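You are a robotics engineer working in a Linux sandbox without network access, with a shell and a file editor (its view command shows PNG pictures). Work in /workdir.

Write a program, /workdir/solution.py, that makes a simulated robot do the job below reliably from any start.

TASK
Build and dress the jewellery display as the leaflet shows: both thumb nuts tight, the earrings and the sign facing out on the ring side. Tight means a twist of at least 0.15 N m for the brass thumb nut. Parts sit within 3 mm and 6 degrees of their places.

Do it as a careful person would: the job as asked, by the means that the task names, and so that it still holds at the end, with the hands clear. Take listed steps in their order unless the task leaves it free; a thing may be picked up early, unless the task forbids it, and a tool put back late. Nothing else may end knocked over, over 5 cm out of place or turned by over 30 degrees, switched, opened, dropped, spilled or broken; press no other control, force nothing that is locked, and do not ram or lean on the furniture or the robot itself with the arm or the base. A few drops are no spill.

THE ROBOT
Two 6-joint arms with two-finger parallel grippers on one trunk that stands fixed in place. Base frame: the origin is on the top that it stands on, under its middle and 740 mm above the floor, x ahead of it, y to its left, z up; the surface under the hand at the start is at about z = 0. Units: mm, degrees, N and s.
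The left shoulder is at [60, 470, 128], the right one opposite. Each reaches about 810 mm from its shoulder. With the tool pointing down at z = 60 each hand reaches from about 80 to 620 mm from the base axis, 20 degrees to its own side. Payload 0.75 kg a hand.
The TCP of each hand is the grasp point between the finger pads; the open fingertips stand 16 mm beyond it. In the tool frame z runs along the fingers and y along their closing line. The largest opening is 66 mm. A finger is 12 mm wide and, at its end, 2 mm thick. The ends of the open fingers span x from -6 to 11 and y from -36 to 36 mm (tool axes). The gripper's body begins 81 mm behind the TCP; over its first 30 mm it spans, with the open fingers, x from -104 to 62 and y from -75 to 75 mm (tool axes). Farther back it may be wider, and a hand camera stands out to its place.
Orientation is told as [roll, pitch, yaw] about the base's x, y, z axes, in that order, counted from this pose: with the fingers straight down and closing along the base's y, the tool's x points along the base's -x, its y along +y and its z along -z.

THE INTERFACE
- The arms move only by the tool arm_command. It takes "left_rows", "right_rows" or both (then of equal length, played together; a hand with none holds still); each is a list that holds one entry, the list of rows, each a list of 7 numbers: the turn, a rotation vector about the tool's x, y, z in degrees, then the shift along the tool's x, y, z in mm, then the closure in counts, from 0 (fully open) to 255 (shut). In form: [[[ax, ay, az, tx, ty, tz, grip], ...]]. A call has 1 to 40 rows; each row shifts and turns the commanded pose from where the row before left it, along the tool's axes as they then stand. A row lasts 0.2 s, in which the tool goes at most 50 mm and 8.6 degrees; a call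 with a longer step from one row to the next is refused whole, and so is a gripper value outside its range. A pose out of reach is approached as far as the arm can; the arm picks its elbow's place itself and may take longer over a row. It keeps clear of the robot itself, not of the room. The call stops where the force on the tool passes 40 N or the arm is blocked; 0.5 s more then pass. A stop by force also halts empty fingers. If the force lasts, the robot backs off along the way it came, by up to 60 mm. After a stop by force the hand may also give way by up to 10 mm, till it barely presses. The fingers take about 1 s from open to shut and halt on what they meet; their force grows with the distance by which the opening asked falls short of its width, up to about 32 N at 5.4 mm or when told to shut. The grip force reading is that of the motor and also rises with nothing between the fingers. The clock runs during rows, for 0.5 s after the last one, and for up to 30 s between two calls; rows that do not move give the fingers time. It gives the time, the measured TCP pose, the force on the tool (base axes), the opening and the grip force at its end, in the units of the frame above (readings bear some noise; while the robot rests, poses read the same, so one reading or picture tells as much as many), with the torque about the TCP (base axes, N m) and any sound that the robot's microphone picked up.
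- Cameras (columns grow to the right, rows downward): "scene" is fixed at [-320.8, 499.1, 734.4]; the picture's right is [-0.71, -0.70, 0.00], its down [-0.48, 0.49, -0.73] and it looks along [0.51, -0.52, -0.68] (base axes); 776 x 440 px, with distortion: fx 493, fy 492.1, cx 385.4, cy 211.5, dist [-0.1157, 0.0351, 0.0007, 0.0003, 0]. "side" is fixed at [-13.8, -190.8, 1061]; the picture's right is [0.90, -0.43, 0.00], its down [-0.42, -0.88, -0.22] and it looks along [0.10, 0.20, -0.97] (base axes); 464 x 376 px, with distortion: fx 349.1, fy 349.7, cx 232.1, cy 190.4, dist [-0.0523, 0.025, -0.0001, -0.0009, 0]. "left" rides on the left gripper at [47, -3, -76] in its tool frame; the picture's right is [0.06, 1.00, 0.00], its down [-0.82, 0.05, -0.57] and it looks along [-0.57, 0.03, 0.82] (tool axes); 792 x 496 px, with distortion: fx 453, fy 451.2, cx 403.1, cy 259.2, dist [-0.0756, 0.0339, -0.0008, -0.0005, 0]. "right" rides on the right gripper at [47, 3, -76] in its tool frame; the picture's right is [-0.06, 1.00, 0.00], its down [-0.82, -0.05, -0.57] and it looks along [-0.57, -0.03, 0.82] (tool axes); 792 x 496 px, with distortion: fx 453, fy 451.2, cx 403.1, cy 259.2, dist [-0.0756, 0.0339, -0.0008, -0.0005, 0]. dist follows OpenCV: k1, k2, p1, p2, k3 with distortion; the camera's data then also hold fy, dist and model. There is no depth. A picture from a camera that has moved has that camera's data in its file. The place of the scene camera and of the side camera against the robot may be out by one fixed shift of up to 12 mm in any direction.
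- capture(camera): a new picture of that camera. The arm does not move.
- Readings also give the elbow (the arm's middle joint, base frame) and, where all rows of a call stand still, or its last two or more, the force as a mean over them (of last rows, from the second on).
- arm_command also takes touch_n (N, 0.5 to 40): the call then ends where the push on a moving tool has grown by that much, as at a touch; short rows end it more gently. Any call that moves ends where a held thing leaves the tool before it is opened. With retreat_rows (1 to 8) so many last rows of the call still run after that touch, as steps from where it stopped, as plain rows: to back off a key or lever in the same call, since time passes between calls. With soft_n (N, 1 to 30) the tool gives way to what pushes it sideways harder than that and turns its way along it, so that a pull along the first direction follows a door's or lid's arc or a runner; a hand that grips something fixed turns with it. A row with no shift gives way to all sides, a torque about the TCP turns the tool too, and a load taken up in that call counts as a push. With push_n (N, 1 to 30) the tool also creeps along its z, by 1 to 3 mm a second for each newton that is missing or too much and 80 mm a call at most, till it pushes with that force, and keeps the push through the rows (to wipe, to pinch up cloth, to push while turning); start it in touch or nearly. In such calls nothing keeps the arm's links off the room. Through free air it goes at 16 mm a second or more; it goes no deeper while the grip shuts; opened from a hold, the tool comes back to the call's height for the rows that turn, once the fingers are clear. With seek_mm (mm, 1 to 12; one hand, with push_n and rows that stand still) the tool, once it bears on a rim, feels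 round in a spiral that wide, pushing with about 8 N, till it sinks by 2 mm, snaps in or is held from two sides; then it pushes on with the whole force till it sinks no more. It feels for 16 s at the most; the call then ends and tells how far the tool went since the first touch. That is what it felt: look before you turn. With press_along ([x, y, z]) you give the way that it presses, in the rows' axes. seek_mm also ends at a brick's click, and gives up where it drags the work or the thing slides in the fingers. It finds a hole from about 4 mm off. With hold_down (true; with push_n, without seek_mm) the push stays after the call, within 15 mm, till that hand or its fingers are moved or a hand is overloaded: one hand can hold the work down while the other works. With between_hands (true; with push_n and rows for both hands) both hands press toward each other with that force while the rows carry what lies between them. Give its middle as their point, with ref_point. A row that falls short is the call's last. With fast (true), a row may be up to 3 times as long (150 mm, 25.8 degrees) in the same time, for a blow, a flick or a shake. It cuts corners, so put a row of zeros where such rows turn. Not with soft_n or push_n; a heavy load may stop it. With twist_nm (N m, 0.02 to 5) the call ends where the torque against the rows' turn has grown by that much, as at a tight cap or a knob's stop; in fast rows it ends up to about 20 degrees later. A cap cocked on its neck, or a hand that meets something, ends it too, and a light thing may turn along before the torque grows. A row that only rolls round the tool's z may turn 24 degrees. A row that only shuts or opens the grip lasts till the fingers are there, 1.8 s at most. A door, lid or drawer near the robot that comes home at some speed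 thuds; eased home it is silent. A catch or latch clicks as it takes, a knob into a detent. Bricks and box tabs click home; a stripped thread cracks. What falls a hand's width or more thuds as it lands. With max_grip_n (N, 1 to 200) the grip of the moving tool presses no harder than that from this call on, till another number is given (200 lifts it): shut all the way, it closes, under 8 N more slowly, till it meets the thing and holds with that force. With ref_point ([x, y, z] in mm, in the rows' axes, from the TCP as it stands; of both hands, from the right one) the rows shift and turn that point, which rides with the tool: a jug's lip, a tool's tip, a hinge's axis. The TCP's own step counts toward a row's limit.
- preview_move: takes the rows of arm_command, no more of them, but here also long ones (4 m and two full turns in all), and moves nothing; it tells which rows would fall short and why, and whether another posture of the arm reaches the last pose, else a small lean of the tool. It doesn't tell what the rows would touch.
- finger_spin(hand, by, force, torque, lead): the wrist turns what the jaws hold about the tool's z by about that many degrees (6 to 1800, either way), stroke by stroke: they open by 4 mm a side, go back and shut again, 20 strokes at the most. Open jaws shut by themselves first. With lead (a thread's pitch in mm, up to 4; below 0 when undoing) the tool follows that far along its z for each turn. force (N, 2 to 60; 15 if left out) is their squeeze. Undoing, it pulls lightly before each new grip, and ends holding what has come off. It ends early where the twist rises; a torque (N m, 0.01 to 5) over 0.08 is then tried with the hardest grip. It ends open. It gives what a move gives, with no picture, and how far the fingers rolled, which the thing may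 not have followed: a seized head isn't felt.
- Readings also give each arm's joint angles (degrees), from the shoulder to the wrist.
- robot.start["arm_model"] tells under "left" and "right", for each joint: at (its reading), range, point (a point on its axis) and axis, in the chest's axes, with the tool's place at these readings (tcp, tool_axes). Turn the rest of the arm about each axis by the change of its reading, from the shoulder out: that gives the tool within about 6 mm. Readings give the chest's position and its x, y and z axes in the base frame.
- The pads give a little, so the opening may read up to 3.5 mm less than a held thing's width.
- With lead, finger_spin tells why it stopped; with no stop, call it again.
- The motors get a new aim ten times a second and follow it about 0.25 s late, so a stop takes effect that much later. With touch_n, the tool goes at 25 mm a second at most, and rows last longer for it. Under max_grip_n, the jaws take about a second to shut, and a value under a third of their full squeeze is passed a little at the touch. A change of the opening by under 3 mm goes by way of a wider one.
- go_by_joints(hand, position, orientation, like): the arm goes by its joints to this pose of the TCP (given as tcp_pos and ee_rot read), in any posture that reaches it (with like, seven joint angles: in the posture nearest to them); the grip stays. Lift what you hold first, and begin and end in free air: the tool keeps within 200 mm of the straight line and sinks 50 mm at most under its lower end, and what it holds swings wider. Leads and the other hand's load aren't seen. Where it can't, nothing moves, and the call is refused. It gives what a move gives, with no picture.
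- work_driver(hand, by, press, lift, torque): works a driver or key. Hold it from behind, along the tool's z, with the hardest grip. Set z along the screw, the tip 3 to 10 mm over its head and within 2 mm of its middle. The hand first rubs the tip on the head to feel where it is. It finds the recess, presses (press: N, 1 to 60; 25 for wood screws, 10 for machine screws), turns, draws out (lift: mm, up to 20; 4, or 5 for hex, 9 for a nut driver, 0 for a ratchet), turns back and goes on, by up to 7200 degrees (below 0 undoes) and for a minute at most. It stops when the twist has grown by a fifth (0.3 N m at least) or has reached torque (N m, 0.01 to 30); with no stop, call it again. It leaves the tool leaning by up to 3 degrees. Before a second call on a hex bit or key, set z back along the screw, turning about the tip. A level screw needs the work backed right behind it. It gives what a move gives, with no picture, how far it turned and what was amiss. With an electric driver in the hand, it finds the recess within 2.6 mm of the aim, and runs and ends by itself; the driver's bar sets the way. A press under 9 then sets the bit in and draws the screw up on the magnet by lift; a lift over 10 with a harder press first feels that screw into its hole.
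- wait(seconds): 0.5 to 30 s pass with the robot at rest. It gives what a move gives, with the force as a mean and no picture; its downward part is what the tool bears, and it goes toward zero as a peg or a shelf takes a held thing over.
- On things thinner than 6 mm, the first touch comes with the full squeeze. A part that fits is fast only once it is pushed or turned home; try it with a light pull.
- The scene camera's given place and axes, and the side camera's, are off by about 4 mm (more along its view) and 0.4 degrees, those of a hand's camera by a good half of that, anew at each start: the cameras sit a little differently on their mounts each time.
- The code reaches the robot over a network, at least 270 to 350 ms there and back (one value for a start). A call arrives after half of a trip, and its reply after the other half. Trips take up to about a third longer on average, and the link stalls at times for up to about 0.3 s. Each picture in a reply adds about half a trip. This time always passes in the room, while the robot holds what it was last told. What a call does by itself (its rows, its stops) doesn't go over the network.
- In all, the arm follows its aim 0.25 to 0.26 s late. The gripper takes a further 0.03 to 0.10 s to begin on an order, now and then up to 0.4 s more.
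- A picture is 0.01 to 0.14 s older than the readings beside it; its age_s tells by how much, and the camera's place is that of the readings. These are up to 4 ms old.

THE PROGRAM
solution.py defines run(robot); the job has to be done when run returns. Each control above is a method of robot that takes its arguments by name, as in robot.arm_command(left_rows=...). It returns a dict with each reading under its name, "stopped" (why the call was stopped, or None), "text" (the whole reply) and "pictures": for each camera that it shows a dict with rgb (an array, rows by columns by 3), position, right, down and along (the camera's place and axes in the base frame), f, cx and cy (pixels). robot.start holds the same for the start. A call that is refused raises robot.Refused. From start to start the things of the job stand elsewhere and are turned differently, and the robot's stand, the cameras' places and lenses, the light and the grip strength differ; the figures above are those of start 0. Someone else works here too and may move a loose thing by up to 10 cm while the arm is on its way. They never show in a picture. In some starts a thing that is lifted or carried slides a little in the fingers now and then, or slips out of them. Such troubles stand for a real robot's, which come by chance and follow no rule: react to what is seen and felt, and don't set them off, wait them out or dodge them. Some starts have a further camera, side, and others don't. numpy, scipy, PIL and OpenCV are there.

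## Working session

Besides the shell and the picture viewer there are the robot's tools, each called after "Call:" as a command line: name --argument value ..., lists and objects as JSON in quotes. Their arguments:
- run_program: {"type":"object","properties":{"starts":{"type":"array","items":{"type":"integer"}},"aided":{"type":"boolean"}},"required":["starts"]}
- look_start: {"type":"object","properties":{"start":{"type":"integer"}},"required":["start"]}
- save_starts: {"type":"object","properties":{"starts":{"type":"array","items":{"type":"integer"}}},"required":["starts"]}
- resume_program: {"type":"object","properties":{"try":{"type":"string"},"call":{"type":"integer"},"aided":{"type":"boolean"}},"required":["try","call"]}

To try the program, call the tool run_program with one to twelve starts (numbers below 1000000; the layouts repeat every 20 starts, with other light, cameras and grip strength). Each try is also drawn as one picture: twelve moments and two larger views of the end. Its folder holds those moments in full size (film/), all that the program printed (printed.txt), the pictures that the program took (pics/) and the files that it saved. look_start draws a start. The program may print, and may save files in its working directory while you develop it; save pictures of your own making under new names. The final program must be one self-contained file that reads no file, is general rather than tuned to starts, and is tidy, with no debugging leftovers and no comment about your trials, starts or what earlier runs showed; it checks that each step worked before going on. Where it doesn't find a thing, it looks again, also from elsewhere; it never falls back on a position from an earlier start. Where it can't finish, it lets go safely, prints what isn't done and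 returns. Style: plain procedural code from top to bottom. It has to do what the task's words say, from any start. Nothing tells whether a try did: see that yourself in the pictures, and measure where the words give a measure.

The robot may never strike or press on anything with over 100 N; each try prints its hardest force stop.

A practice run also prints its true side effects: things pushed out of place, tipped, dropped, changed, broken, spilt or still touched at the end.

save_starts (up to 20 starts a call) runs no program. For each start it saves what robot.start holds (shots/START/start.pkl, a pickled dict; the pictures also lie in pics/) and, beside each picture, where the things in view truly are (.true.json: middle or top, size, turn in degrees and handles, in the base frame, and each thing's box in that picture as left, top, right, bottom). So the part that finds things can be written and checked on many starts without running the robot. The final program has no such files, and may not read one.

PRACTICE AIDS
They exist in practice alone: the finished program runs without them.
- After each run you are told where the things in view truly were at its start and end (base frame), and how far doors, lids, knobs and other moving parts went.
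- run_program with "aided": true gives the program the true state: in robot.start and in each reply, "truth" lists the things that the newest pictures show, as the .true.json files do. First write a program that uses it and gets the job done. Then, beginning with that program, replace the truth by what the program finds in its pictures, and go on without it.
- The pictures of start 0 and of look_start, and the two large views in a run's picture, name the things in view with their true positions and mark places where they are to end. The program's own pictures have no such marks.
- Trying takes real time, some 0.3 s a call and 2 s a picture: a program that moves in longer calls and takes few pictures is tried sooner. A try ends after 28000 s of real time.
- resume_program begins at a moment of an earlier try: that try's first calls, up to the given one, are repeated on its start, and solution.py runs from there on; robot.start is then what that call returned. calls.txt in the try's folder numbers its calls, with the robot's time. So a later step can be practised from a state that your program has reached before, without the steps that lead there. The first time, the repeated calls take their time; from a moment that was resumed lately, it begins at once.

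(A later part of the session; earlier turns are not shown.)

```bash
cd /workdir; cat src/a_geom.py src/b_model.py
```

```text
"""Builds and dresses the jewellery display with two arms.

The arms are calibrated on the display base, every part is found by fitting its
shape to the pictures, and each part is then carried to its place, set in and
checked there. Lengths are in mm, angles in degrees, poses are 4 x 4 matrices.
"""
from itertools import permutations, product
from types import SimpleNamespace as Record

import cv2
import numpy as np
from numpy.linalg import inv, norm
from scipy.optimize import least_squares
from scipy.spatial import ConvexHull
from scipy.spatial.distance import cdist
from scipy.spatial.transform import Rotation

X, Y, Z = 0, 1, 2


# ---------------------------------------------------------------------------
# Poses
# ---------------------------------------------------------------------------

def shift(x=0.0, y=0.0, z=0.0):
    place = np.stack(np.broadcast_arrays(x, y, z), -1)
    pose = np.tile(np.eye(4), place.shape[:-1] + (1, 1))
    pose[..., :3, 3] = place
    return pose


def turn(axis, degrees):
    angle = np.radians(degrees)
    pose = np.tile(np.eye(4), np.shape(angle) + (1, 1))
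    i, j = (axis + 1) % 3, (axis + 2) % 3
    pose[..., i, i] = pose[..., j, j] = np.cos(angle)
    pose[..., j, i], pose[..., i, j] = np.sin(angle), -np.sin(angle)
    return pose


def from_twist(twist):
    """Pose from a shift followed by a rotation vector."""
    pose = shift(*twist[:3])
    pose[:3, :3] = Rotation.from_rotvec(twist[3:], degrees=True).as_matrix()
    return pose


def to_twist(pose):
    return np.r_[pose[:3, 3], Rotation.from_matrix(pose[:3, :3]).as_rotvec(degrees=True)]


def carry(pose, points):
    """Points (n x 3) moved by a pose, or by each of a stack of poses."""
    return np.asarray(points, float) @ np.swapaxes(pose[..., :3, :3], -1, -2) + pose[..., None, :3, 3]


def heading(pose):
    return np.degrees(np.arctan2(pose[1, 0], pose[0, 0]))


def lean(pose):
    return np.degrees(np.arccos(np.clip(pose[2, 2], -1, 1)))


def wrapped(angle, period=360):
    return (angle + period / 2) % period - period / 2


def world(node):
    """Pose in the base frame of a thing, hand or picture; each may ride on another."""
    return node.pose if node.on is None else world(node.on) @ node.pose


def rides_on(node, carrier):
    return node is not None and (node is carrier or rides_on(node.on, carrier))


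def attach(node, carrier):
    """Let a node ride on another from now on, without moving it."""
    node.pose = world(node) if carrier is None else inv(world(carrier)) @ world(node)
    node.on = carrier


# ---------------------------------------------------------------------------
# Shapes: each is a set of convex solids, with its origin under its middle
# ---------------------------------------------------------------------------

# Colours as they differ from the table's: the ranges of hue, of saturation and of log brightness.
COLOURS = {
    "table": (-180, 180, 0.0, 0.05, -1.0, 1.0),
    "walnut": (-45, -15, 0.08, 1.2, -4.0, -0.6),
    "beech": (-58, -51, 0.34, 0.58, -1.6, 0.4),
    "white": (-56, -44, 0.14, 0.28, -0.8, 1.0),
    "brass": (-80, -65, 0.38, 1.5, -1.8, 0.5),
    "kraft": (-48, -43, 0.48, 0.9, -1.6, -0.4),
    "black": (-180, 180, 0.0, 0.3, -5.0, -1.25),
    "jade": (-160, -112, 0.25, 2.0, -2.5, 0.2),
    "amber": (-82, -61, 0.55, 3.0, -1.6, 0.4),
    "amethyst": (15, 85, 0.2, 2.0, -3.0, 0.0),
    "turquoise": (168, 200, 0.3, 2.0, -2.0, 0.2),
    "carnelian": (-28, 0, 0.55, 2.5, -3.0, -0.3),
    "lapis": (92, 125, 0.35, 2.0, -3.0, -0.2),
}


def block(xs, ys, zs):
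    return np.array(list(product(xs, ys, zs)), float)


def circle(radius, z, x=0.0, y=0.0):
    angles = np.arange(32) * np.pi / 16
    radius = radius * 1.002
    return np.c_[x + radius * np.cos(angles), y + radius * np.sin(angles), np.full(32, z)]


def lathe(*profile):
    return np.vstack([circle(radius, z) for radius, z in profile])


def oblong(length, width, z, x=0.0, y=0.0):
    return np.array([[x + i * length / 2, y + j * width / 2, z] for i, j in ((1, -1), (1, 1), (-1, 1), (-1, -1))])


def make_shape(solids, mouths=(), step=2.0):
    """Points along the edges of the solids (colour, corners) and round their holes, at the foot of the chamfer."""
    edges, hulls, boxes = [], [], []
    for colour, corners in solids:
        hull = ConvexHull(corners)
        hulls.append(np.unique(hull.equations.round(4), axis=0))
        boxes.append((corners.min(0), corners.max(0)))
        for face, neighbours in enumerate(hull.neighbors):
            for k, other in enumerate(neighbours):
                one, two = hull.equations[face, :3], hull.equations[other, :3]
                if face < other and one @ two < 0.9999:
                    a, b = corners[np.delete(hull.simplices[face], k)]
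                    edges.append((a, b, (one, two), one + two, 0.25 * (one + two), one @ two < 0.5, colour))
    up = np.array([0.0, 0.0, 1.0])
    for loop in mouths:
        for a, b in zip(loop, np.roll(loop, -1, 0)):
            inward = np.cross(up, b - a) / norm(b - a)
            edges.append((a, b, (up + inward, up + inward), inward, 1.6 * up, True, solids[0][0]))
    rows = []
    for a, b, faces, outward, proud, sharp, colour in edges:
        count = max(1, round(norm(b - a) / step))
        rows += [(a + (b - a) * (k + 0.5) / count, (b - a) / count, faces, outward, proud,
                  sharp, list(COLOURS).index(colour)) for k in range(count)]
    points, along, faces, outward, proud, sharp, colour = map(np.array, zip(*rows))
    low, high = points.min(0), points.max(0)
    return Record(points=points, along=along, faces=faces, outward=outward, probes=points + proud, sharp=sharp,
                  colour=colour, hulls=hulls, boxes=np.array(boxes), middle=(low + high) / 2,
                  radius=norm(high - low) / 2, corners=np.vstack([corners for _, corners in solids]))


def finger_shape(side):
    """One finger, with y counted from its tip's inner face."""
    wedge = np.array([[8.4, 0, 16], [-1.3, 0, 16], [8.4, 2.35, 16], [-1.3, 2.35, 16],
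                      [16.7, 4.15, -25], [-16.2, 4.15, -25], [16.7, 19.6, -25], [-16.2, 19.6, -25]])
    knuckle = np.array([[x, y, z] for y in (5, 27) for x, z in
                        ((14, -22), (23, -33), (28, -44), (28, -75), (-31, -75), (-31, -38), (-25, -22))], float)
    return [make_shape([("black", corners * [1, side, 1])]) for corners in (wedge, knuckle)]


BASE_TOP = 26.0
HOLES = [(-100, -34), (-45, -34), (10, -34)]
SIGN_SLOT = (82, -34)
SOCKETS = [(-112, 36), (112, 36)]
CARD_SLOTS = [-56, 0, 56]
POST_BODY, NUT_START = 95.0, 117.0             # heights on a post: its shoulder, and a nut as it starts
RINGS = ["jade", "amber", "amethyst"]           # from left to right, as the leaflet shows them
CARDS = ["turquoise", "carnelian", "lapis"]
RACK_SLOTS = [(37, 35), (37, -35), (-48, 35), (-48, -35)]       # the first is the sign's
EAR_DROP = lathe((2, -10), (5.5, -7), (7.2, -2), (7.2, 2), (5.5, 7), (2, 10))[::4] * [1, 0.3, 1]

SHAPES = {
    "base": make_shape([("walnut", block((-135, 135), (-62, 62), (3, BASE_TOP)))],
                       [circle(13.3, 24.7, *at) for at in HOLES] + [oblong(70.8, 3.6, 24.8, *SIGN_SLOT)]
                       + [oblong(20.6, 20.6, 24.7, *at) for at in SOCKETS], step=4),
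    "shelf": make_shape([("walnut", block((-130, 130), (-18, 18), (0, 16)))],
                        [circle(3.7, 14.7, x) for x, _ in SOCKETS] + [oblong(47, 2.4, 14.7, x) for x in CARD_SLOTS],
                        step=3),
    "cone": make_shape([("beech", lathe((13, 0), (13, 12))),
                        ("white", lathe((7.9, 12), (7.9, 36), (4.5, 52), (2, 54.6)))]),
    "post": make_shape([("beech", block((-10, 10), (-10, 10), (0, POST_BODY))),
                        ("brass", lathe((3, POST_BODY), (3, 117.8), (1.9, 119)))], step=2.5),
    "nut": make_shape([("brass", lathe((11.05, 0), (12.5, 3.7), (12.5, 13.8), (10.3, 16.8))),
                       ("brass", lathe((10.3, 16.8), (10.5, 16.9)))]),
    "sign": make_shape([("black", block((-35, 35), (-1.5, 1.5), (0, 46)))]),
    "rack": make_shape([("beech", block((-82, 82), (-52, 52), (0, 18)))], step=4),
    "leaflet": make_shape([("white", np.array([[x, y, z] for y in (-210, 210)
                                               for x, z in ((0, 0), (155, 240), (185, 0))], float))], step=6),
    "pole": make_shape([("black", lathe((56, 0), (56, 110))), ("black", lathe((30, 110), (30, 700)))], step=100),
    "arm foot": make_shape([("black", lathe((105, 0), (105, 14))), ("black", lathe((75, 14), (75, 150)))], step=100),
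    "gripper": make_shape([("black", block((-30, 22), (-75, 75), (-100, -76))),
                           ("black", block((-113, 0), (-22, 22), (-137, -93))),
                           ("black", block((-35, 35), (-40, 40), (-220, -100)))], step=20),
    **{stone: make_shape([(stone, lathe((11.4, 0), (12.3, 2.5), (12.3, 6.5), (11.4, 9)))], [circle(9.4, 8.8)])
       for stone in RINGS},
    **{stone: make_shape([("kraft", block((-23, 23), (-0.8, 0.8), (0, 66)))]
                         + [(stone, EAR_DROP + [x, -3, 29]) for x in (-11, 11)]) for stone in CARDS},
}
```

```bash
cd /workdir; cat src/c_vision.py
```

```text
# ---------------------------------------------------------------------------
# Pictures, and fitting shapes to them
# ---------------------------------------------------------------------------

def tint(rgb):
    logs = np.log(rgb + 4.0)
    return np.stack([logs[..., 0] - logs[..., 1], logs[..., 2] - logs[..., 1], logs[..., 1]], -1)


def table_tint(rgb):
    """The table's colour as this camera renders it: that of the bluest of the bright pixels."""
    tints = tint(cv2.resize(rgb, None, fx=0.125, fy=0.125, interpolation=cv2.INTER_AREA)).reshape(-1, 3)
    tints = tints[tints[:, 2] > np.percentile(tints[:, 2], 95) - 0.5]
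    blueness = tints[:, 1] - tints[:, 0]
    tints = tints[blueness > np.percentile(blueness, 97) - 0.08]
    return np.r_[np.median(tints[:, :2], 0), np.percentile(tints[:, 2], 80)]


def likeness(tints, colour):
    """How well tints, counted from the table's, match a colour (its number in COLOURS), from 0 to 1."""
    ranges = np.moveaxis(np.array(list(COLOURS.values()), np.float32)[colour], -1, 0)
    middle, half = (ranges[1::2] + ranges[::2]) / 2, (ranges[1::2] - ranges[::2]) / 2
    hue, saturation = np.degrees(np.arctan2(tints[..., 1], tints[..., 0])), np.hypot(tints[..., 0], tints[..., 1])
    beyond = ((np.abs(wrapped(hue - middle[0])) - half[0]) * saturation / 2.0,
              (np.abs(saturation - middle[1]) - half[1]) / 0.05, (np.abs(tints[..., 2] - middle[2]) - half[2]) / 0.2)
    return np.exp(-sum(excess.clip(min=0) ** 2 for excess in beyond))


def make_picture(data, white, pose, on=None):
    return Record(rgb=data["rgb"], white=white, pose=pose, on=on, screens=[], maps={},
                  focal=np.array([data["f"], data.get("fy", data["f"])]),
                  centre=np.array([data["cx"], data["cy"]]), dist=data.get("dist", [0] * 5))


def to_pixels(picture, points):
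    """Pixels of points given in the base frame, and whether each is within the picture."""
    x, y, z = np.moveaxis(carry(inv(world(picture)), points), -1, 0)
    x, y = x / np.maximum(z, 1), y / np.maximum(z, 1)
    k1, k2, p1, p2, _ = picture.dist
    r = np.minimum(x * x + y * y, 2)
    gain = 1 + k1 * r + k2 * r * r
    pixels = np.stack([x * gain + 2 * p1 * x * y + p2 * (r + 2 * x * x),
                       y * gain + 2 * p2 * x * y + p1 * (r + 2 * y * y)], -1) * picture.focal + picture.centre
    size = np.array(picture.rgb.shape[1::-1])
    return pixels, (z > 10) & (np.abs(pixels - size / 2) < size / 2 - 4).all(-1)


def sample(image, pixels):
    pixels = pixels.astype(np.float32)
    return cv2.remap(image, pixels[..., 0], pixels[..., 1], cv2.INTER_LINEAR, borderMode=cv2.BORDER_REPLICATE)


def hidden_by(thing, eye, points, margin):
    """Which points the thing, grown by the margin, hides from the eye."""
    into = inv(world(thing))
    eye, points = carry(into, [eye])[0], carry(into, points)
    sight = (points - eye) / norm(points - eye, axis=1, keepdims=True)
    near = norm(np.cross(sight, thing.shape.middle - eye), axis=1) < thing.shape.radius + 3
    hidden = np.zeros(len(points), bool)
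    for planes in thing.shape.hulls if near.any() else ():
        at_eye = planes[:, :3] @ eye + planes[:, 3] - margin
        at_point = points[near] @ planes[:, :3].T + planes[:, 3] - margin
        crossing = at_eye / (at_eye - at_point + 1e-9)
        enter = np.where(at_eye > 0, np.where(at_point > 0, 2, crossing), 0).max(1)
        leave = np.where((at_eye <= 0) & (at_point > 0), crossing, 1).min(1)
        hidden[near] |= enter < leave
    return hidden


def edges_in_view(thing, picture, depth=np.inf, screened=True):
    """The thing's outline, its sharp edges at least that many pixels inside it, and which points can be seen."""
    shape, pose, eye = thing.shape, world(thing), world(picture)[:3, 3]
    facing = np.einsum("nfk,nk->nf", shape.faces, carry(inv(pose), [eye]) - shape.points) > 0
    outline = facing[:, 0] != facing[:, 1]
    index = np.flatnonzero(outline | (facing[:, 0] & shape.sharp & (depth < np.inf)))
    index = index[~hidden_by(thing, eye, carry(pose, shape.probes[index]), -0.05)]
    points, outline = carry(pose, shape.points[index]), outline[index]
    pixels, seen = to_pixels(picture, points)
    along = to_pixels(picture, points + 0.1 * shape.along[index] @ pose[:3, :3].T)[0] - pixels
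    outward = to_pixels(picture, points + 0.1 * shape.outward[index] @ pose[:3, :3].T)[0] - pixels
    normals = along[:, ::-1] * [1, -1] / (norm(along, axis=1, keepdims=True) + 1e-9)
    normals *= np.where((normals * outward).sum(1) < 0, -1, 1)[:, None]
    if outline.any():
        nearest = np.flatnonzero(outline)[cdist(pixels, pixels[outline]).argmin(1)]
        seen &= outline | (np.abs(((pixels - pixels[nearest]) * normals[nearest]).sum(1)) > depth)
    for other in picture.screens if screened else ():
        if other.name != thing.name and seen.any():
            seen[seen] = ~hidden_by(other, eye, points[seen], 0.8)
    return Record(points=points, pixels=pixels, normals=normals, seen=seen, outline=outline,
                  length=(10 * norm(along, axis=1)).clip(max=20), colour=shape.colour[index])


def edge_candidates(thing, picture, reach):
    """For each edge point in sight, the likeliest steps in the picture within reach (pixels) across the edge."""
    view = edges_in_view(thing, picture, max(4, reach / 3))
    edges = Record(**{key: value[view.seen] for key, value in vars(view).items()})
    count = len(edges.points)
    edges.share = edges.length @ edges.outline / (view.length @ view.outline + 1e-6)
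    edges.offsets = edges.weights = np.zeros((count, 4))
    if count == 0:
        return edges
    steps = np.arange(-reach - 3, reach + 4)
    across = edges.pixels[:, None] + steps[:, None] * edges.normals[:, None]
    aside = (edges.normals[:, ::-1] * [1, -1])[:, None]
    image = picture.rgb.astype(np.float32)
    profile = np.mean([sample(image, across + k * aside) for k in (-1.5, -0.5, 0.5, 1.5)], 0)
    slope = norm(profile[:, 3:-1] - profile[:, 1:-3], axis=2)
    before, peak, after = slope[:, :-2], slope[:, 1:-1], slope[:, 2:]
    contrast = (peak / (0.07 * profile[:, 3:-3].mean(2) + 3)) ** 2
    tints = tint(profile) - picture.white
    own, table = likeness(tints, edges.colour[:, None]), likeness(tints, list(COLOURS).index("table"))
    change = np.maximum(own[:, :-6] * (1 - 0.6 * own[:, 6:]), 0.7 * (table[:, 6:] - table[:, :-6]))
    plausible = np.where(edges.outline[:, None], change, 1 - np.maximum(table[:, 6:], table[:, :-6]))
    weights = ((peak >= before) & (peak > after)) * contrast / (1 + contrast) * (0.15 + 0.85 * plausible)
    offsets = steps[3:-3] + 0.5 * (before - after) / np.minimum(before - 2 * peak + after, -1e-3)
    best = np.argsort(-weights, 1)[:, :4]
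    edges.weights = np.take_along_axis(weights, best, 1)
    edges.offsets = np.where(edges.weights > 0, np.take_along_axis(offsets, best, 1), 0)
    return edges


def edge_rates(edges, thing, picture, free):
    """How many pixels each edge point moves across its edge for each twist component of each free node."""
    nudged = to_pixels(picture, edges.points[:, None] + 0.01 * np.eye(3))[0]
    gradient = ((nudged - edges.pixels[:, None]) * edges.normals[:, None]).sum(2) * 100
    columns = []
    for node, _ in free:
        pose = world(node)
        local = gradient @ pose[:3, :3]
        sign = int(rides_on(thing, node)) - int(rides_on(picture, node))
        columns.append(sign * np.c_[local, np.radians(np.cross(carry(inv(pose), edges.points), local))])
    return np.hstack(columns)


def fit(things, pictures, free, reaches=(14, 7, 3)):
    """Move the free nodes, each a (node, spread of its twist), till the things' edges lie on the pictures'.

    Several guesses within the spread are refined side by side, and the one that explains most edges wins.
    """
    spread = np.concatenate([sd for _, sd in free]).astype(float)
    origins = [node.pose for node, _ in free]
    state, information = np.zeros(len(spread)), np.eye(len(spread))
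    random = np.random.default_rng(0)
    for reach in reaches:
        found = [(edge_candidates(thing, picture, reach), thing, picture) for thing in things for picture in pictures]
        rates = np.vstack([edge_rates(*entry, free) for entry in found]) * spread
        if len(rates) < 6:
            break
        offsets = np.vstack([edges.offsets for edges, _, _ in found]) + (rates @ state)[:, None]
        weights = np.vstack([edges.weights for edges, _, _ in found])
        worth = np.concatenate([edges.length.clip(max=8) / 8 * np.where(edges.outline, 1, 0.5 if reach > 3 else 0.03)
                                for edges, _, _ in found])
        scatter = random.normal(size=(40 if reach > 3 else 1, len(spread)))
        scatter *= np.minimum(1.5, 0.5 * reach / (np.sqrt((rates ** 2).mean(0)) + 1e-9))
        scatter[0] = 0
        guesses = state + scatter
        for blur in np.geomspace(max(1.2, reach / 4), 1.2 if reach > 7 else 0.7, 9):
            misses = offsets - (guesses @ rates.T)[..., None]
            belief = weights * np.exp(-0.5 * (misses / blur) ** 2)
            total = belief.sum(2) + 0.1
            pull = belief * (worth / total)[..., None] / blur ** 2
            normal = np.swapaxes(rates * pull.sum(2)[..., None], 1, 2) @ rates + np.eye(len(spread))
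            guesses = np.linalg.solve(normal, ((pull * offsets).sum(2) @ rates)[..., None])[..., 0]
        best = np.argmax(np.log(total) @ worth - 0.5 * (guesses ** 2).sum(1))
        state, information = guesses[best], normal[best]
        for (node, _), origin, twist in zip(free, origins, (state * spread).reshape(-1, 6)):
            node.pose = origin @ from_twist(twist)
    return inv(information) * np.outer(spread, spread)


def support(thing, pictures):
    """The share of the thing's outline in sight that the pictures bear out, and how much of it is in sight."""
    found = [edge_candidates(thing, picture, 3) for picture in pictures]
    borne = sum((e.weights * (np.abs(e.offsets) < 1.6)).max(1) @ (e.length * e.outline) for e in found)
    return borne / (sum(e.length @ e.outline for e in found) + 10), max(e.share for e in found)


def blind_map(picture):
    """1 where the picture shows the room, 0 where a gripper is in the way."""
    if "clear" not in picture.maps:
        size = picture.rgb.shape[1::-1]
        grid = np.stack(np.meshgrid(np.arange(4.0, size[0], 8), np.arange(4.0, size[1], 8)), -1)
        rays = cv2.undistortPoints(((grid - picture.centre) / picture.focal).reshape(-1, 1, 2), np.eye(3),
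                                   np.array(picture.dist, float))[:, 0]
        points = carry(world(picture), 450 * np.c_[rays, np.ones(len(rays))])
        hidden = np.any([hidden_by(screen, world(picture)[:3, 3], points, 0.8)
                         for screen in picture.screens if screen.kind == "gripper"], 0)
        picture.maps["clear"] = cv2.resize(np.uint8(~hidden).reshape(grid.shape[:2]), size)
    return picture.maps["clear"]


def colour_map(picture, colour):
    if colour not in picture.maps:
        tints = tint(cv2.GaussianBlur(picture.rgb.astype(np.float32), (0, 0), 0.8)) - picture.white.astype(np.float32)
        picture.maps[colour] = (255 * cv2.GaussianBlur(likeness(tints, colour), (0, 0), 0.8)).astype(np.uint8)
    return picture.maps[colour]


def contrast_scores(thing, pictures, shifts, band):
    """For each shift of the thing, how much more of its colour lies just inside its outline than just outside."""
    gained, sighted = np.zeros(len(shifts)), np.zeros(len(shifts))
    corners = carry(world(thing), thing.shape.points[::len(thing.shape.points) // 12]) + shifts[::11, None]
    for picture in pictures:
        if not to_pixels(picture, corners)[1].any():
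            continue
        view = edges_in_view(thing, picture, screened=False)
        lengths = np.cumsum(view.length)
        if not view.outline.any():
            continue
        chosen = np.searchsorted(lengths, (np.arange(40) + 0.5) / 40 * lengths[-1])
        pixels, seen = to_pixels(picture, view.points[chosen] + shifts[:, None])
        seen = seen * sample(blind_map(picture), pixels)
        step = view.normals[chosen] * band * picture.focal[0] / norm(view.points.mean(0) - world(picture)[:3, 3])
        for colour in set(view.colour[chosen]):
            own, image = view.colour[chosen] == colour, colour_map(picture, colour)
            inside, outside = (sample(image, pixels[:, own] + k * step[own]) / 255 for k in (-1, 1.3))
            gained += ((inside - outside) * seen[:, own]).sum(1) / 40
        sighted += seen.mean(1)
    return gained / (sighted + 0.2)


def sweep(thing, pictures, poses, span, step, avoid=()):
    """Put the thing where its colours match best, within the span of one of the poses; give that match."""
    line = np.arange(-(span // step), span // step + 1) * step
    shifts = np.array(list(product(line, line, [0])), float)
    results = []
    for thing.pose in poses:
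        scores = contrast_scores(thing, pictures, shifts, max(1.6, 0.6 * step))
        middles = (carry(thing.pose, [thing.shape.middle]) + shifts) * [1, 1, 0.2]
        for other in avoid:
            if norm(world(other)[:2, 3] - thing.pose[:2, 3]) < 2 * (span + other.shape.radius):
                scores[gaps_to(other, middles) < 6] = -1
        results.append((scores.max(), shift(*shifts[scores.argmax()]) @ thing.pose))
    score, thing.pose = max(results, key=lambda result: result[0])
    return score
```

```bash
cd /workdir; cat src/d_motion.py
```

```text
# ---------------------------------------------------------------------------
# The arms: kinematics, clearance and moves
# ---------------------------------------------------------------------------

ELBOW = (59.5, 0.0, 300.0)
FOREARM, TOOL, WRIST_REACH = 300.0, 199.75, 595.0
JOINT_LIMITS = np.array([[-150, 150], [-90, 66], [24, 168], [-150, 150], [15, 121], [-166, 166]])
JOINT_SAG = np.array([0, 2.3, 1.8, 2.4, 1.6, 0])            # under the arm's weight, for each metre of lever
JOINT_SWING = np.array([0.9, -2.4, -1.8, 1.05, 0.9, 1.2])   # from where each joint comes to an exact place
JOINT_PLAY = np.array([0.26, -0.68, -0.33, 0.13, 0.03, 0.26])       # how far short of its aim friction then stops it
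DOWN = turn(Y, 180)
PINCH = shift(3.3, 0, 13)                                   # the spot between the pads that holds a part
FULL_OPENING = 66.0
SIDE_ROOM = 578.0                                           # the arms stay this near the middle line

JOB = Record(robot=None, hands=[], things=[], missing=[], slots={}, base=None, random=None)


class Trouble(Exception):
    """A step didn't work out."""


def make_thing(name, kind, pose, on=None, shape=None):
    return Record(name=name, kind=kind, shape=shape or SHAPES[kind], pose=pose, on=on)


def make_seat(on, pose, depth):
    """A place for a part, on a thing or on the table, into which it sinks by that depth."""
    return Record(on=on, pose=pose, depth=depth)


def make_hand(name, side, start):
    hand = Record(name=name, side=side, shoulder=np.array([60, 470 * side, 128.0]), on=None, pose=None,
                  offsets=np.zeros(6), stand=np.zeros(3), lag=np.zeros(6), skews=[],
                  closure=0, held=None, taken=None, aim=None, target=None)
    data = start["pictures"][name]
    hand.read_mount = hand.mount = camera_pose({
        "position": [47.2, -3 * side, -75.9], "right": [0.06 * side, 0.9982, 0],
        "down": [-0.817, 0.049 * side, -0.5746], "along": [-0.5736, 0.0345 * side, 0.8184]})
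    hand.white, hand.lens = table_tint(data["rgb"]), data
    hand.pinch = Record(name=name + " pinch", pose=PINCH, on=hand)
    hand.jaws = [Record(name=name + " jaw", side=k, pose=None, on=hand) for k in (-1, 1)]
    hand.body = [make_thing(name + " finger", "gripper", np.eye(4), jaw, shape)
                 for jaw in hand.jaws for shape in finger_shape(jaw.side)]
    hand.body.append(make_thing(name + " gripper", "gripper", np.eye(4), hand))
    return hand


def other_hand(hand):
    return JOB.hands[hand is JOB.hands[0]]


def read_pose(name, reply):
    roll, pitch, yaw = reply[name + "_ee_rot"]
    return shift(*reply[name + "_tcp_pos"]) @ turn(Z, yaw) @ turn(Y, pitch) @ turn(X, roll) @ DOWN


def camera_pose(data):
    pose = shift(*data["position"])
    pose[:3, :3] = Rotation.from_matrix(np.array([data["right"], data["down"], data["along"]]).T).as_matrix()
    return pose


def arm_frames(hand, joints):
    """Poses of the elbow, the wrist and the tool, for one posture or a stack of them."""
    q = np.moveaxis(np.asarray(joints), -1, 0)
    elbow = shift(*hand.shoulder) @ turn(Z, q[0]) @ turn(Y, q[1]) @ shift(*ELBOW)
    wrist = elbow @ turn(Y, q[2]) @ shift(z=FOREARM)
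    return elbow, wrist, wrist @ turn(Z, q[3]) @ turn(Y, q[4]) @ turn(Z, q[5]) @ shift(z=TOOL)


def tool_pose(hand, joints):
    return arm_frames(hand, joints)[2]


def arm_joints(hand, pose, least_bend=12.0):
    """The posture for a tool pose, or a stack of them; beyond its reach the arm points at the pose."""
    wrist = pose[..., :3, 3] - TOOL * pose[..., :3, 2] - hand.shoulder
    upper, crank = norm(ELBOW), np.arctan2(ELBOW[0], ELBOW[2])
    cosine = ((wrist ** 2).sum(-1) - upper ** 2 - FOREARM ** 2) / (2 * upper * FOREARM)
    bend = np.arccos(np.clip(cosine, -1, np.cos(np.radians(least_bend))))
    waist = np.arctan2(wrist[..., 1], wrist[..., 0])
    shoulder = (np.arctan2(norm(wrist[..., :2], axis=-1), wrist[..., 2]) - crank
                - np.arctan2(FOREARM * np.sin(bend), upper + FOREARM * np.cos(bend)))
    m = turn(Y, -np.degrees(shoulder + bend + crank)) @ turn(Z, -np.degrees(waist)) @ pose
    return np.degrees(np.stack([waist, shoulder, bend + crank, np.arctan2(m[..., 1, 2], m[..., 0, 2]),
                                np.arccos(np.clip(m[..., 2, 2], -1, 1)), np.arctan2(m[..., 2, 1], -m[..., 2, 0])], -1))


def within_reach(hand, pose):
    """The tool pose, or a stack of them, leant about the pinch by as much as the arm needs to reach it."""
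    length = TOOL + PINCH[2, 3]
    x, y, z = np.moveaxis(carry(inv(pose @ PINCH), [hand.shoulder])[..., 0, :], -1, 0)
    distance, bearing = norm([x, y, z], axis=0), np.degrees(np.arctan2(y, x))
    widest = np.arccos(np.clip((distance ** 2 + length ** 2 - WRIST_REACH ** 2) / (2 * distance * length), -1, 1))
    excess = np.degrees(np.arccos(-z / distance) - widest).clip(min=0)
    return pose @ PINCH @ turn(Z, bearing) @ turn(Y, -excess) @ turn(Z, -bearing) @ inv(PINCH)


def joint_margin(joints):
    return np.minimum(joints - JOINT_LIMITS[:, 0], JOINT_LIMITS[:, 1] - joints).min(-1)


def true_joints(hand, reading):
    """The arm's true posture, from the tool pose that its motors tell."""
    return arm_joints(hand, shift(*hand.stand) @ reading, 0) + hand.offsets


def reading_at(hand, joints):
    return shift(*-hand.stand) @ tool_pose(hand, np.asarray(joints) - hand.offsets)


def note_pose(hand, reading):
    hand.reading, hand.joints = reading, true_joints(hand, reading)
    hand.pose = tool_pose(hand, hand.joints)


def note_readings(reply):
    for hand in JOB.hands:
        note_pose(hand, read_pose(hand.name, reply))
        hand.width = FULL_OPENING if reply[hand.name + "_width"] > 65 else reply[hand.name + "_width"]
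        hand.force = np.array(reply[hand.name + "_wrist_force"])
        hand.torque = np.array(reply[hand.name + "_wrist_torque"])
        for jaw in hand.jaws:
            jaw.pose = shift(y=jaw.side * hand.width / 2)


def arm_balls(hand, joints, width):
    """Balls (centres for each posture, radii) that enclose the fingers, the gripper and the arm."""
    balls = [(x, k * (width / 2 + y), 16 - back, 0.5) for k in (-1, 1) for back in (0.5, 6, 12, 19, 27, 36)
             for x in (8 + 0.2 * back, 3.5 - 0.08 * back, -1 - 0.36 * back) for y in (0.1 * back, 2 + 0.42 * back)]
    balls += [(x, k * (width / 2 + 15), z, 16) for k in (-1, 1) for x in (-18, 12) for z in (-38, -60)]
    balls += [(x, y, -88, 22) for x in (-16, 8) for y in (-62, -32, 0, 32, 62)]
    balls += [(49, 0, -85, 22), (-92, 0, -115, 38), (-55, 0, -118, 32), (0, 0, -125, 48), (0, 0, -165, 45)]
    groups = [np.array([(-59.5, 0, z, 45) for z in (0, -50)] + [(0, 0, 0, 45)], float),
              np.array([(0, 0, z, 40) for z in range(0, -300, -45)], float), np.array(balls)]
    centres = [carry(frame, group[:, :3]) for frame, group in zip(arm_frames(hand, joints), groups)]
    return np.concatenate(centres, -2), np.concatenate([group[:, 3] for group in groups])


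def gaps_to(thing, points):
    """Distance of points from a thing, whose solids are taken as blocks, wedges or drums."""
    local, gaps = carry(inv(world(thing)), points), []
    for (low, high), planes in zip(thing.shape.boxes, thing.shape.hulls):
        offset, half = np.abs(local - (low + high) / 2), (high - low) / 2
        if len(planes) > 30 and np.isclose(half[0], half[1]):
            offset, half = np.stack([norm(offset[..., :2], axis=-1), offset[..., 2]], -1), half[1:]
        gaps.append(norm((offset - half).clip(min=0), axis=-1) + (offset - half).max(-1).clip(max=0))
        if len(planes) == 5:
            gaps[-1] = np.maximum(gaps[-1], (local @ planes[:, :3].T + planes[:, 3]).max(-1))
    return np.min(gaps, 0)


def clearance(hand, joints, width, load=None, skip=(), beside=(), floor=0.0):
    """For each posture, the least gap (up to 60 mm) to the table, the things and the other arm's postures."""
    centres, radii = arm_balls(hand, np.atleast_2d(joints), width)
    if load is not None:
        skin = load.shape.points[load.shape.sharp]
        skin = carry(inv(hand.pose) @ world(load), skin[::len(skin) // 90 + 1])
        centres = np.concatenate([centres, carry(tool_pose(hand, np.atleast_2d(joints)), skin)], 1)
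        radii = np.r_[radii, np.ones(len(skin))]
    radii = np.broadcast_to(radii, centres.shape[:2])
    gaps = (np.minimum(centres[..., 2] - floor, SIDE_ROOM - np.abs(centres[..., 1])) - radii).clip(max=60)
    for thing in JOB.things:
        if thing is not load and thing not in skip:
            middle = carry(world(thing), [thing.shape.middle])
            near = norm(centres - middle, axis=-1) - radii < thing.shape.radius + 60
            gaps[near] = np.minimum(gaps[near], gaps_to(thing, centres[near]) - radii[near])
    for posture in beside:
        others, sizes = arm_balls(other_hand(hand), posture, FULL_OPENING)
        between = cdist(centres.reshape(-1, 3), others) - sizes
        gaps = np.minimum(gaps, between.min(1).reshape(gaps.shape) - radii - 20)
    return gaps.min(1)


def sag(hand, joints):
    heights = tool_pose(hand, np.asarray(joints)[..., None, :] + 0.01 * np.eye(7, 6))[..., 2, 3]
    return JOINT_SAG * np.degrees(heights[..., 6:] - heights[..., :6]) / 10


def note_aim(hand, aim):
    """Take this as the commanded pose; the target is the posture in which it leaves the arm."""
    hand.aim = aim
    hand.target = true_joints(hand, aim) + sag(hand, true_joints(hand, aim))


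def send(hand, postures):
    """Lead the arm through the postures, a row for each; tell why it stopped, if it did."""
    aims = reading_at(hand, postures - sag(hand, postures))
    for batch in np.array_split(aims, -(-len(aims) // 40)):
        rows = []
        for aim in batch:
            rows.append([*map(float, np.roll(to_twist(inv(hand.aim) @ aim), 3).round(5)), int(hand.closure)])
            hand.aim = aim
        reply = JOB.robot.arm_command(**{hand.name + "_rows": [rows]})
        note_readings(reply)
        note_aim(hand, hand.reading if reply["stopped"] else hand.aim)
        if reply["stopped"]:
            return reply["stopped"]
    return None


def command(hand, postures):
    stopped = send(hand, postures)
    part = hand.held
    if part and ("left the tool" in (stopped or "") or hand.width < HOLDS[part.kind].width - 8):
        attach(part, None)
        hand.held = None
        raise Trouble("the %s has slipped out of the fingers" % part.kind)
    if stopped:
        raise Trouble(stopped)


def ramp(hand, start, end, pace=1.0):
    """Postures from one to another that start and end gently and keep within what a row may do."""
    poses = tool_pose(hand, np.linspace(start, end, 9))
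    steps = np.array([to_twist(step) for step in inv(poses[:-1]) @ poses[1:]])
    rows = 8 * max(norm(steps[:, :3], axis=1).max() / 45, norm(steps[:, 3:], axis=1).max() / 8.2) / pace
    count = int(np.ceil(rows)) + 2
    speeds = np.minimum(np.minimum(np.arange(1, count + 1), np.arange(count, 0, -1)), 3)
    return start + (end - start) * np.cumsum(speeds)[:, None] / speeds.sum()


def plan_route(hand, goal):
    """Postures that lead to the goal and keep well clear of everything, but for the two ends."""
    ends, beside = np.array([hand.joints, goal]), [other_hand(hand).joints]
    end_gaps = clearance(hand, ends, hand.width, hand.held, beside=beside)
    end_places = tool_pose(hand, ends)[:, :3, 3]

    def shortfall(a, b):
        path = np.linspace(a, b, int(np.abs((b - a) * [10, 10, 7, 5, 5, 2.5]).max() / 20) + 3)
        away = cdist(tool_pose(hand, path)[:, :3, 3], end_places)
        wanted = (0.8 * end_gaps - 1 + 0.25 * (away - 30).clip(min=0)).min(1).clip(max=25)
        return (wanted - clearance(hand, path, hand.width, hand.held, beside=beside)).max()

    def raised(end):
        ways = [(0, end)]
        for height in (40, 85, 135, 190, 250):
            joints = arm_joints(hand, shift(z=height) @ tool_pose(hand, end), 20)
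            joints = (end + wrapped(joints - end)).clip(*JOINT_LIMITS.T)
            if shortfall(end, joints) < 6:
                ways.append((height, joints))
        return ways

    pairs = sorted(product(raised(ends[0]), raised(ends[1])), key=lambda pair: pair[0][0] + pair[1][0])
    routes = [[a, b] for (_, a), (_, b) in pairs]
    for _ in range(150):
        a, b = routes[JOB.random.integers(len(pairs))]
        middle = (a + b) / 2 + JOB.random.normal([0, -15, 0, 0, 0, 0], [20, 15, 20, 15, 15, 40])
        routes.append([a, middle.clip(*JOINT_LIMITS.T), b])
    tried = []
    for route in routes:
        tried.append((max(shortfall(a, b) for a, b in zip(route, route[1:])), route))
        if tried[-1][0] <= 0:
            break
    short, route = min(tried, key=lambda entry: entry[0])
    if short > 10:
        raise Trouble("no clear way for the %s arm" % hand.name)
    return [joints for joints in route if np.abs(joints - ends).max(1).min() > 0] + [goal]


def travel(hand, goal):
    route = [hand.target] + plan_route(hand, goal)
    hand.lag = np.zeros(6)
    command(hand, np.vstack([ramp(hand, a, b) for a, b in zip(route, route[1:])] + [goal, goal]))


def closure_for(width):
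    return round(max(0, FULL_OPENING - width) / FULL_OPENING * 255)


def set_fingers(hand, closure):
    hand.closure = closure
    note_readings(JOB.robot.arm_command(**{hand.name + "_rows": [[[0, 0, 0, 0, 0, 0, closure]]]}))


def relax(hand):
    """Aim the arm at where it is, so that it barely presses down."""
    command(hand, ramp(hand, hand.target, hand.joints - JOINT_PLAY * [0, 0.6, 0, 0, 0, 0]))


def glide(hand, goal, speed):
    """Lead the tool along a straight line, with each joint's aim ahead by what its friction takes."""
    start = tool_pose(hand, hand.joints)
    twist = to_twist(inv(start) @ goal)
    count = int(max(norm(twist[:3]) / (0.2 * speed), norm(twist[3:]) / 3)) + 1
    path = arm_joints(hand, np.array([start @ from_twist(twist * (k + 1) / count) for k in range(count)]))
    path += np.abs(JOINT_PLAY) * np.tanh((path[-1] - hand.joints) / 0.5)
    command(hand, np.vstack([path, path[-1]]))


def swung_to(hand, joints, goal, tips):
    """The posture in which the shoulder alone has brought the tips (points on the tool) to their height at the goal."""
    for _ in range(3):
        place, wanted = carry(np.array([tool_pose(hand, joints), goal]), tips).mean(1)
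        joints = joints + [0, np.degrees((place - wanted)[2] / norm((place - hand.shoulder)[:2])), 0, 0, 0, 0]
    return joints


def landing_miss(hand, goal, tips):
    """How far from their goal the tips would land if the shoulder alone lowered them."""
    return norm(carry(tool_pose(hand, swung_to(hand, hand.joints, goal, tips)) - goal, tips), axis=1).max()


def settle(hand, goal, tips, tolerance, hover=0):
    """Bring the tips to their goal, or that far above it. Each joint comes from the same side each time."""
    posture = swung_to(hand, arm_joints(hand, goal), shift(z=hover) @ goal, tips)
    for attempt in range(12):
        path = posture + hand.lag - JOINT_PLAY + np.outer([1, 0.75, 0.5, 0.25, 0, 0], JOINT_SWING)
        command(hand, np.vstack([ramp(hand, hand.target, path[0])[1:], path]))
        hand.lag = (hand.lag + (posture - hand.joints) * max(0.25, 0.7 / (1 + attempt))).clip(-1, 1)
        miss = landing_miss(hand, goal, tips) if hover else norm(carry(hand.pose - goal, tips))
        log("settle", miss, hand.joints - posture, hand.lag)
        if miss < tolerance * (1 + attempt / 10):
            return


def lower(hand, goal, tips):
    """Lower the tips by the shoulder alone, while friction holds the other joints where they have settled."""
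    start, way = hand.joints - JOINT_PLAY * [0, 1, 0, 0, 0, 0], swung_to(hand, hand.joints, goal, tips) - hand.joints
    command(hand, start + np.outer([0, 0.3, 0.6, 0.8, 1, 1], way))
```

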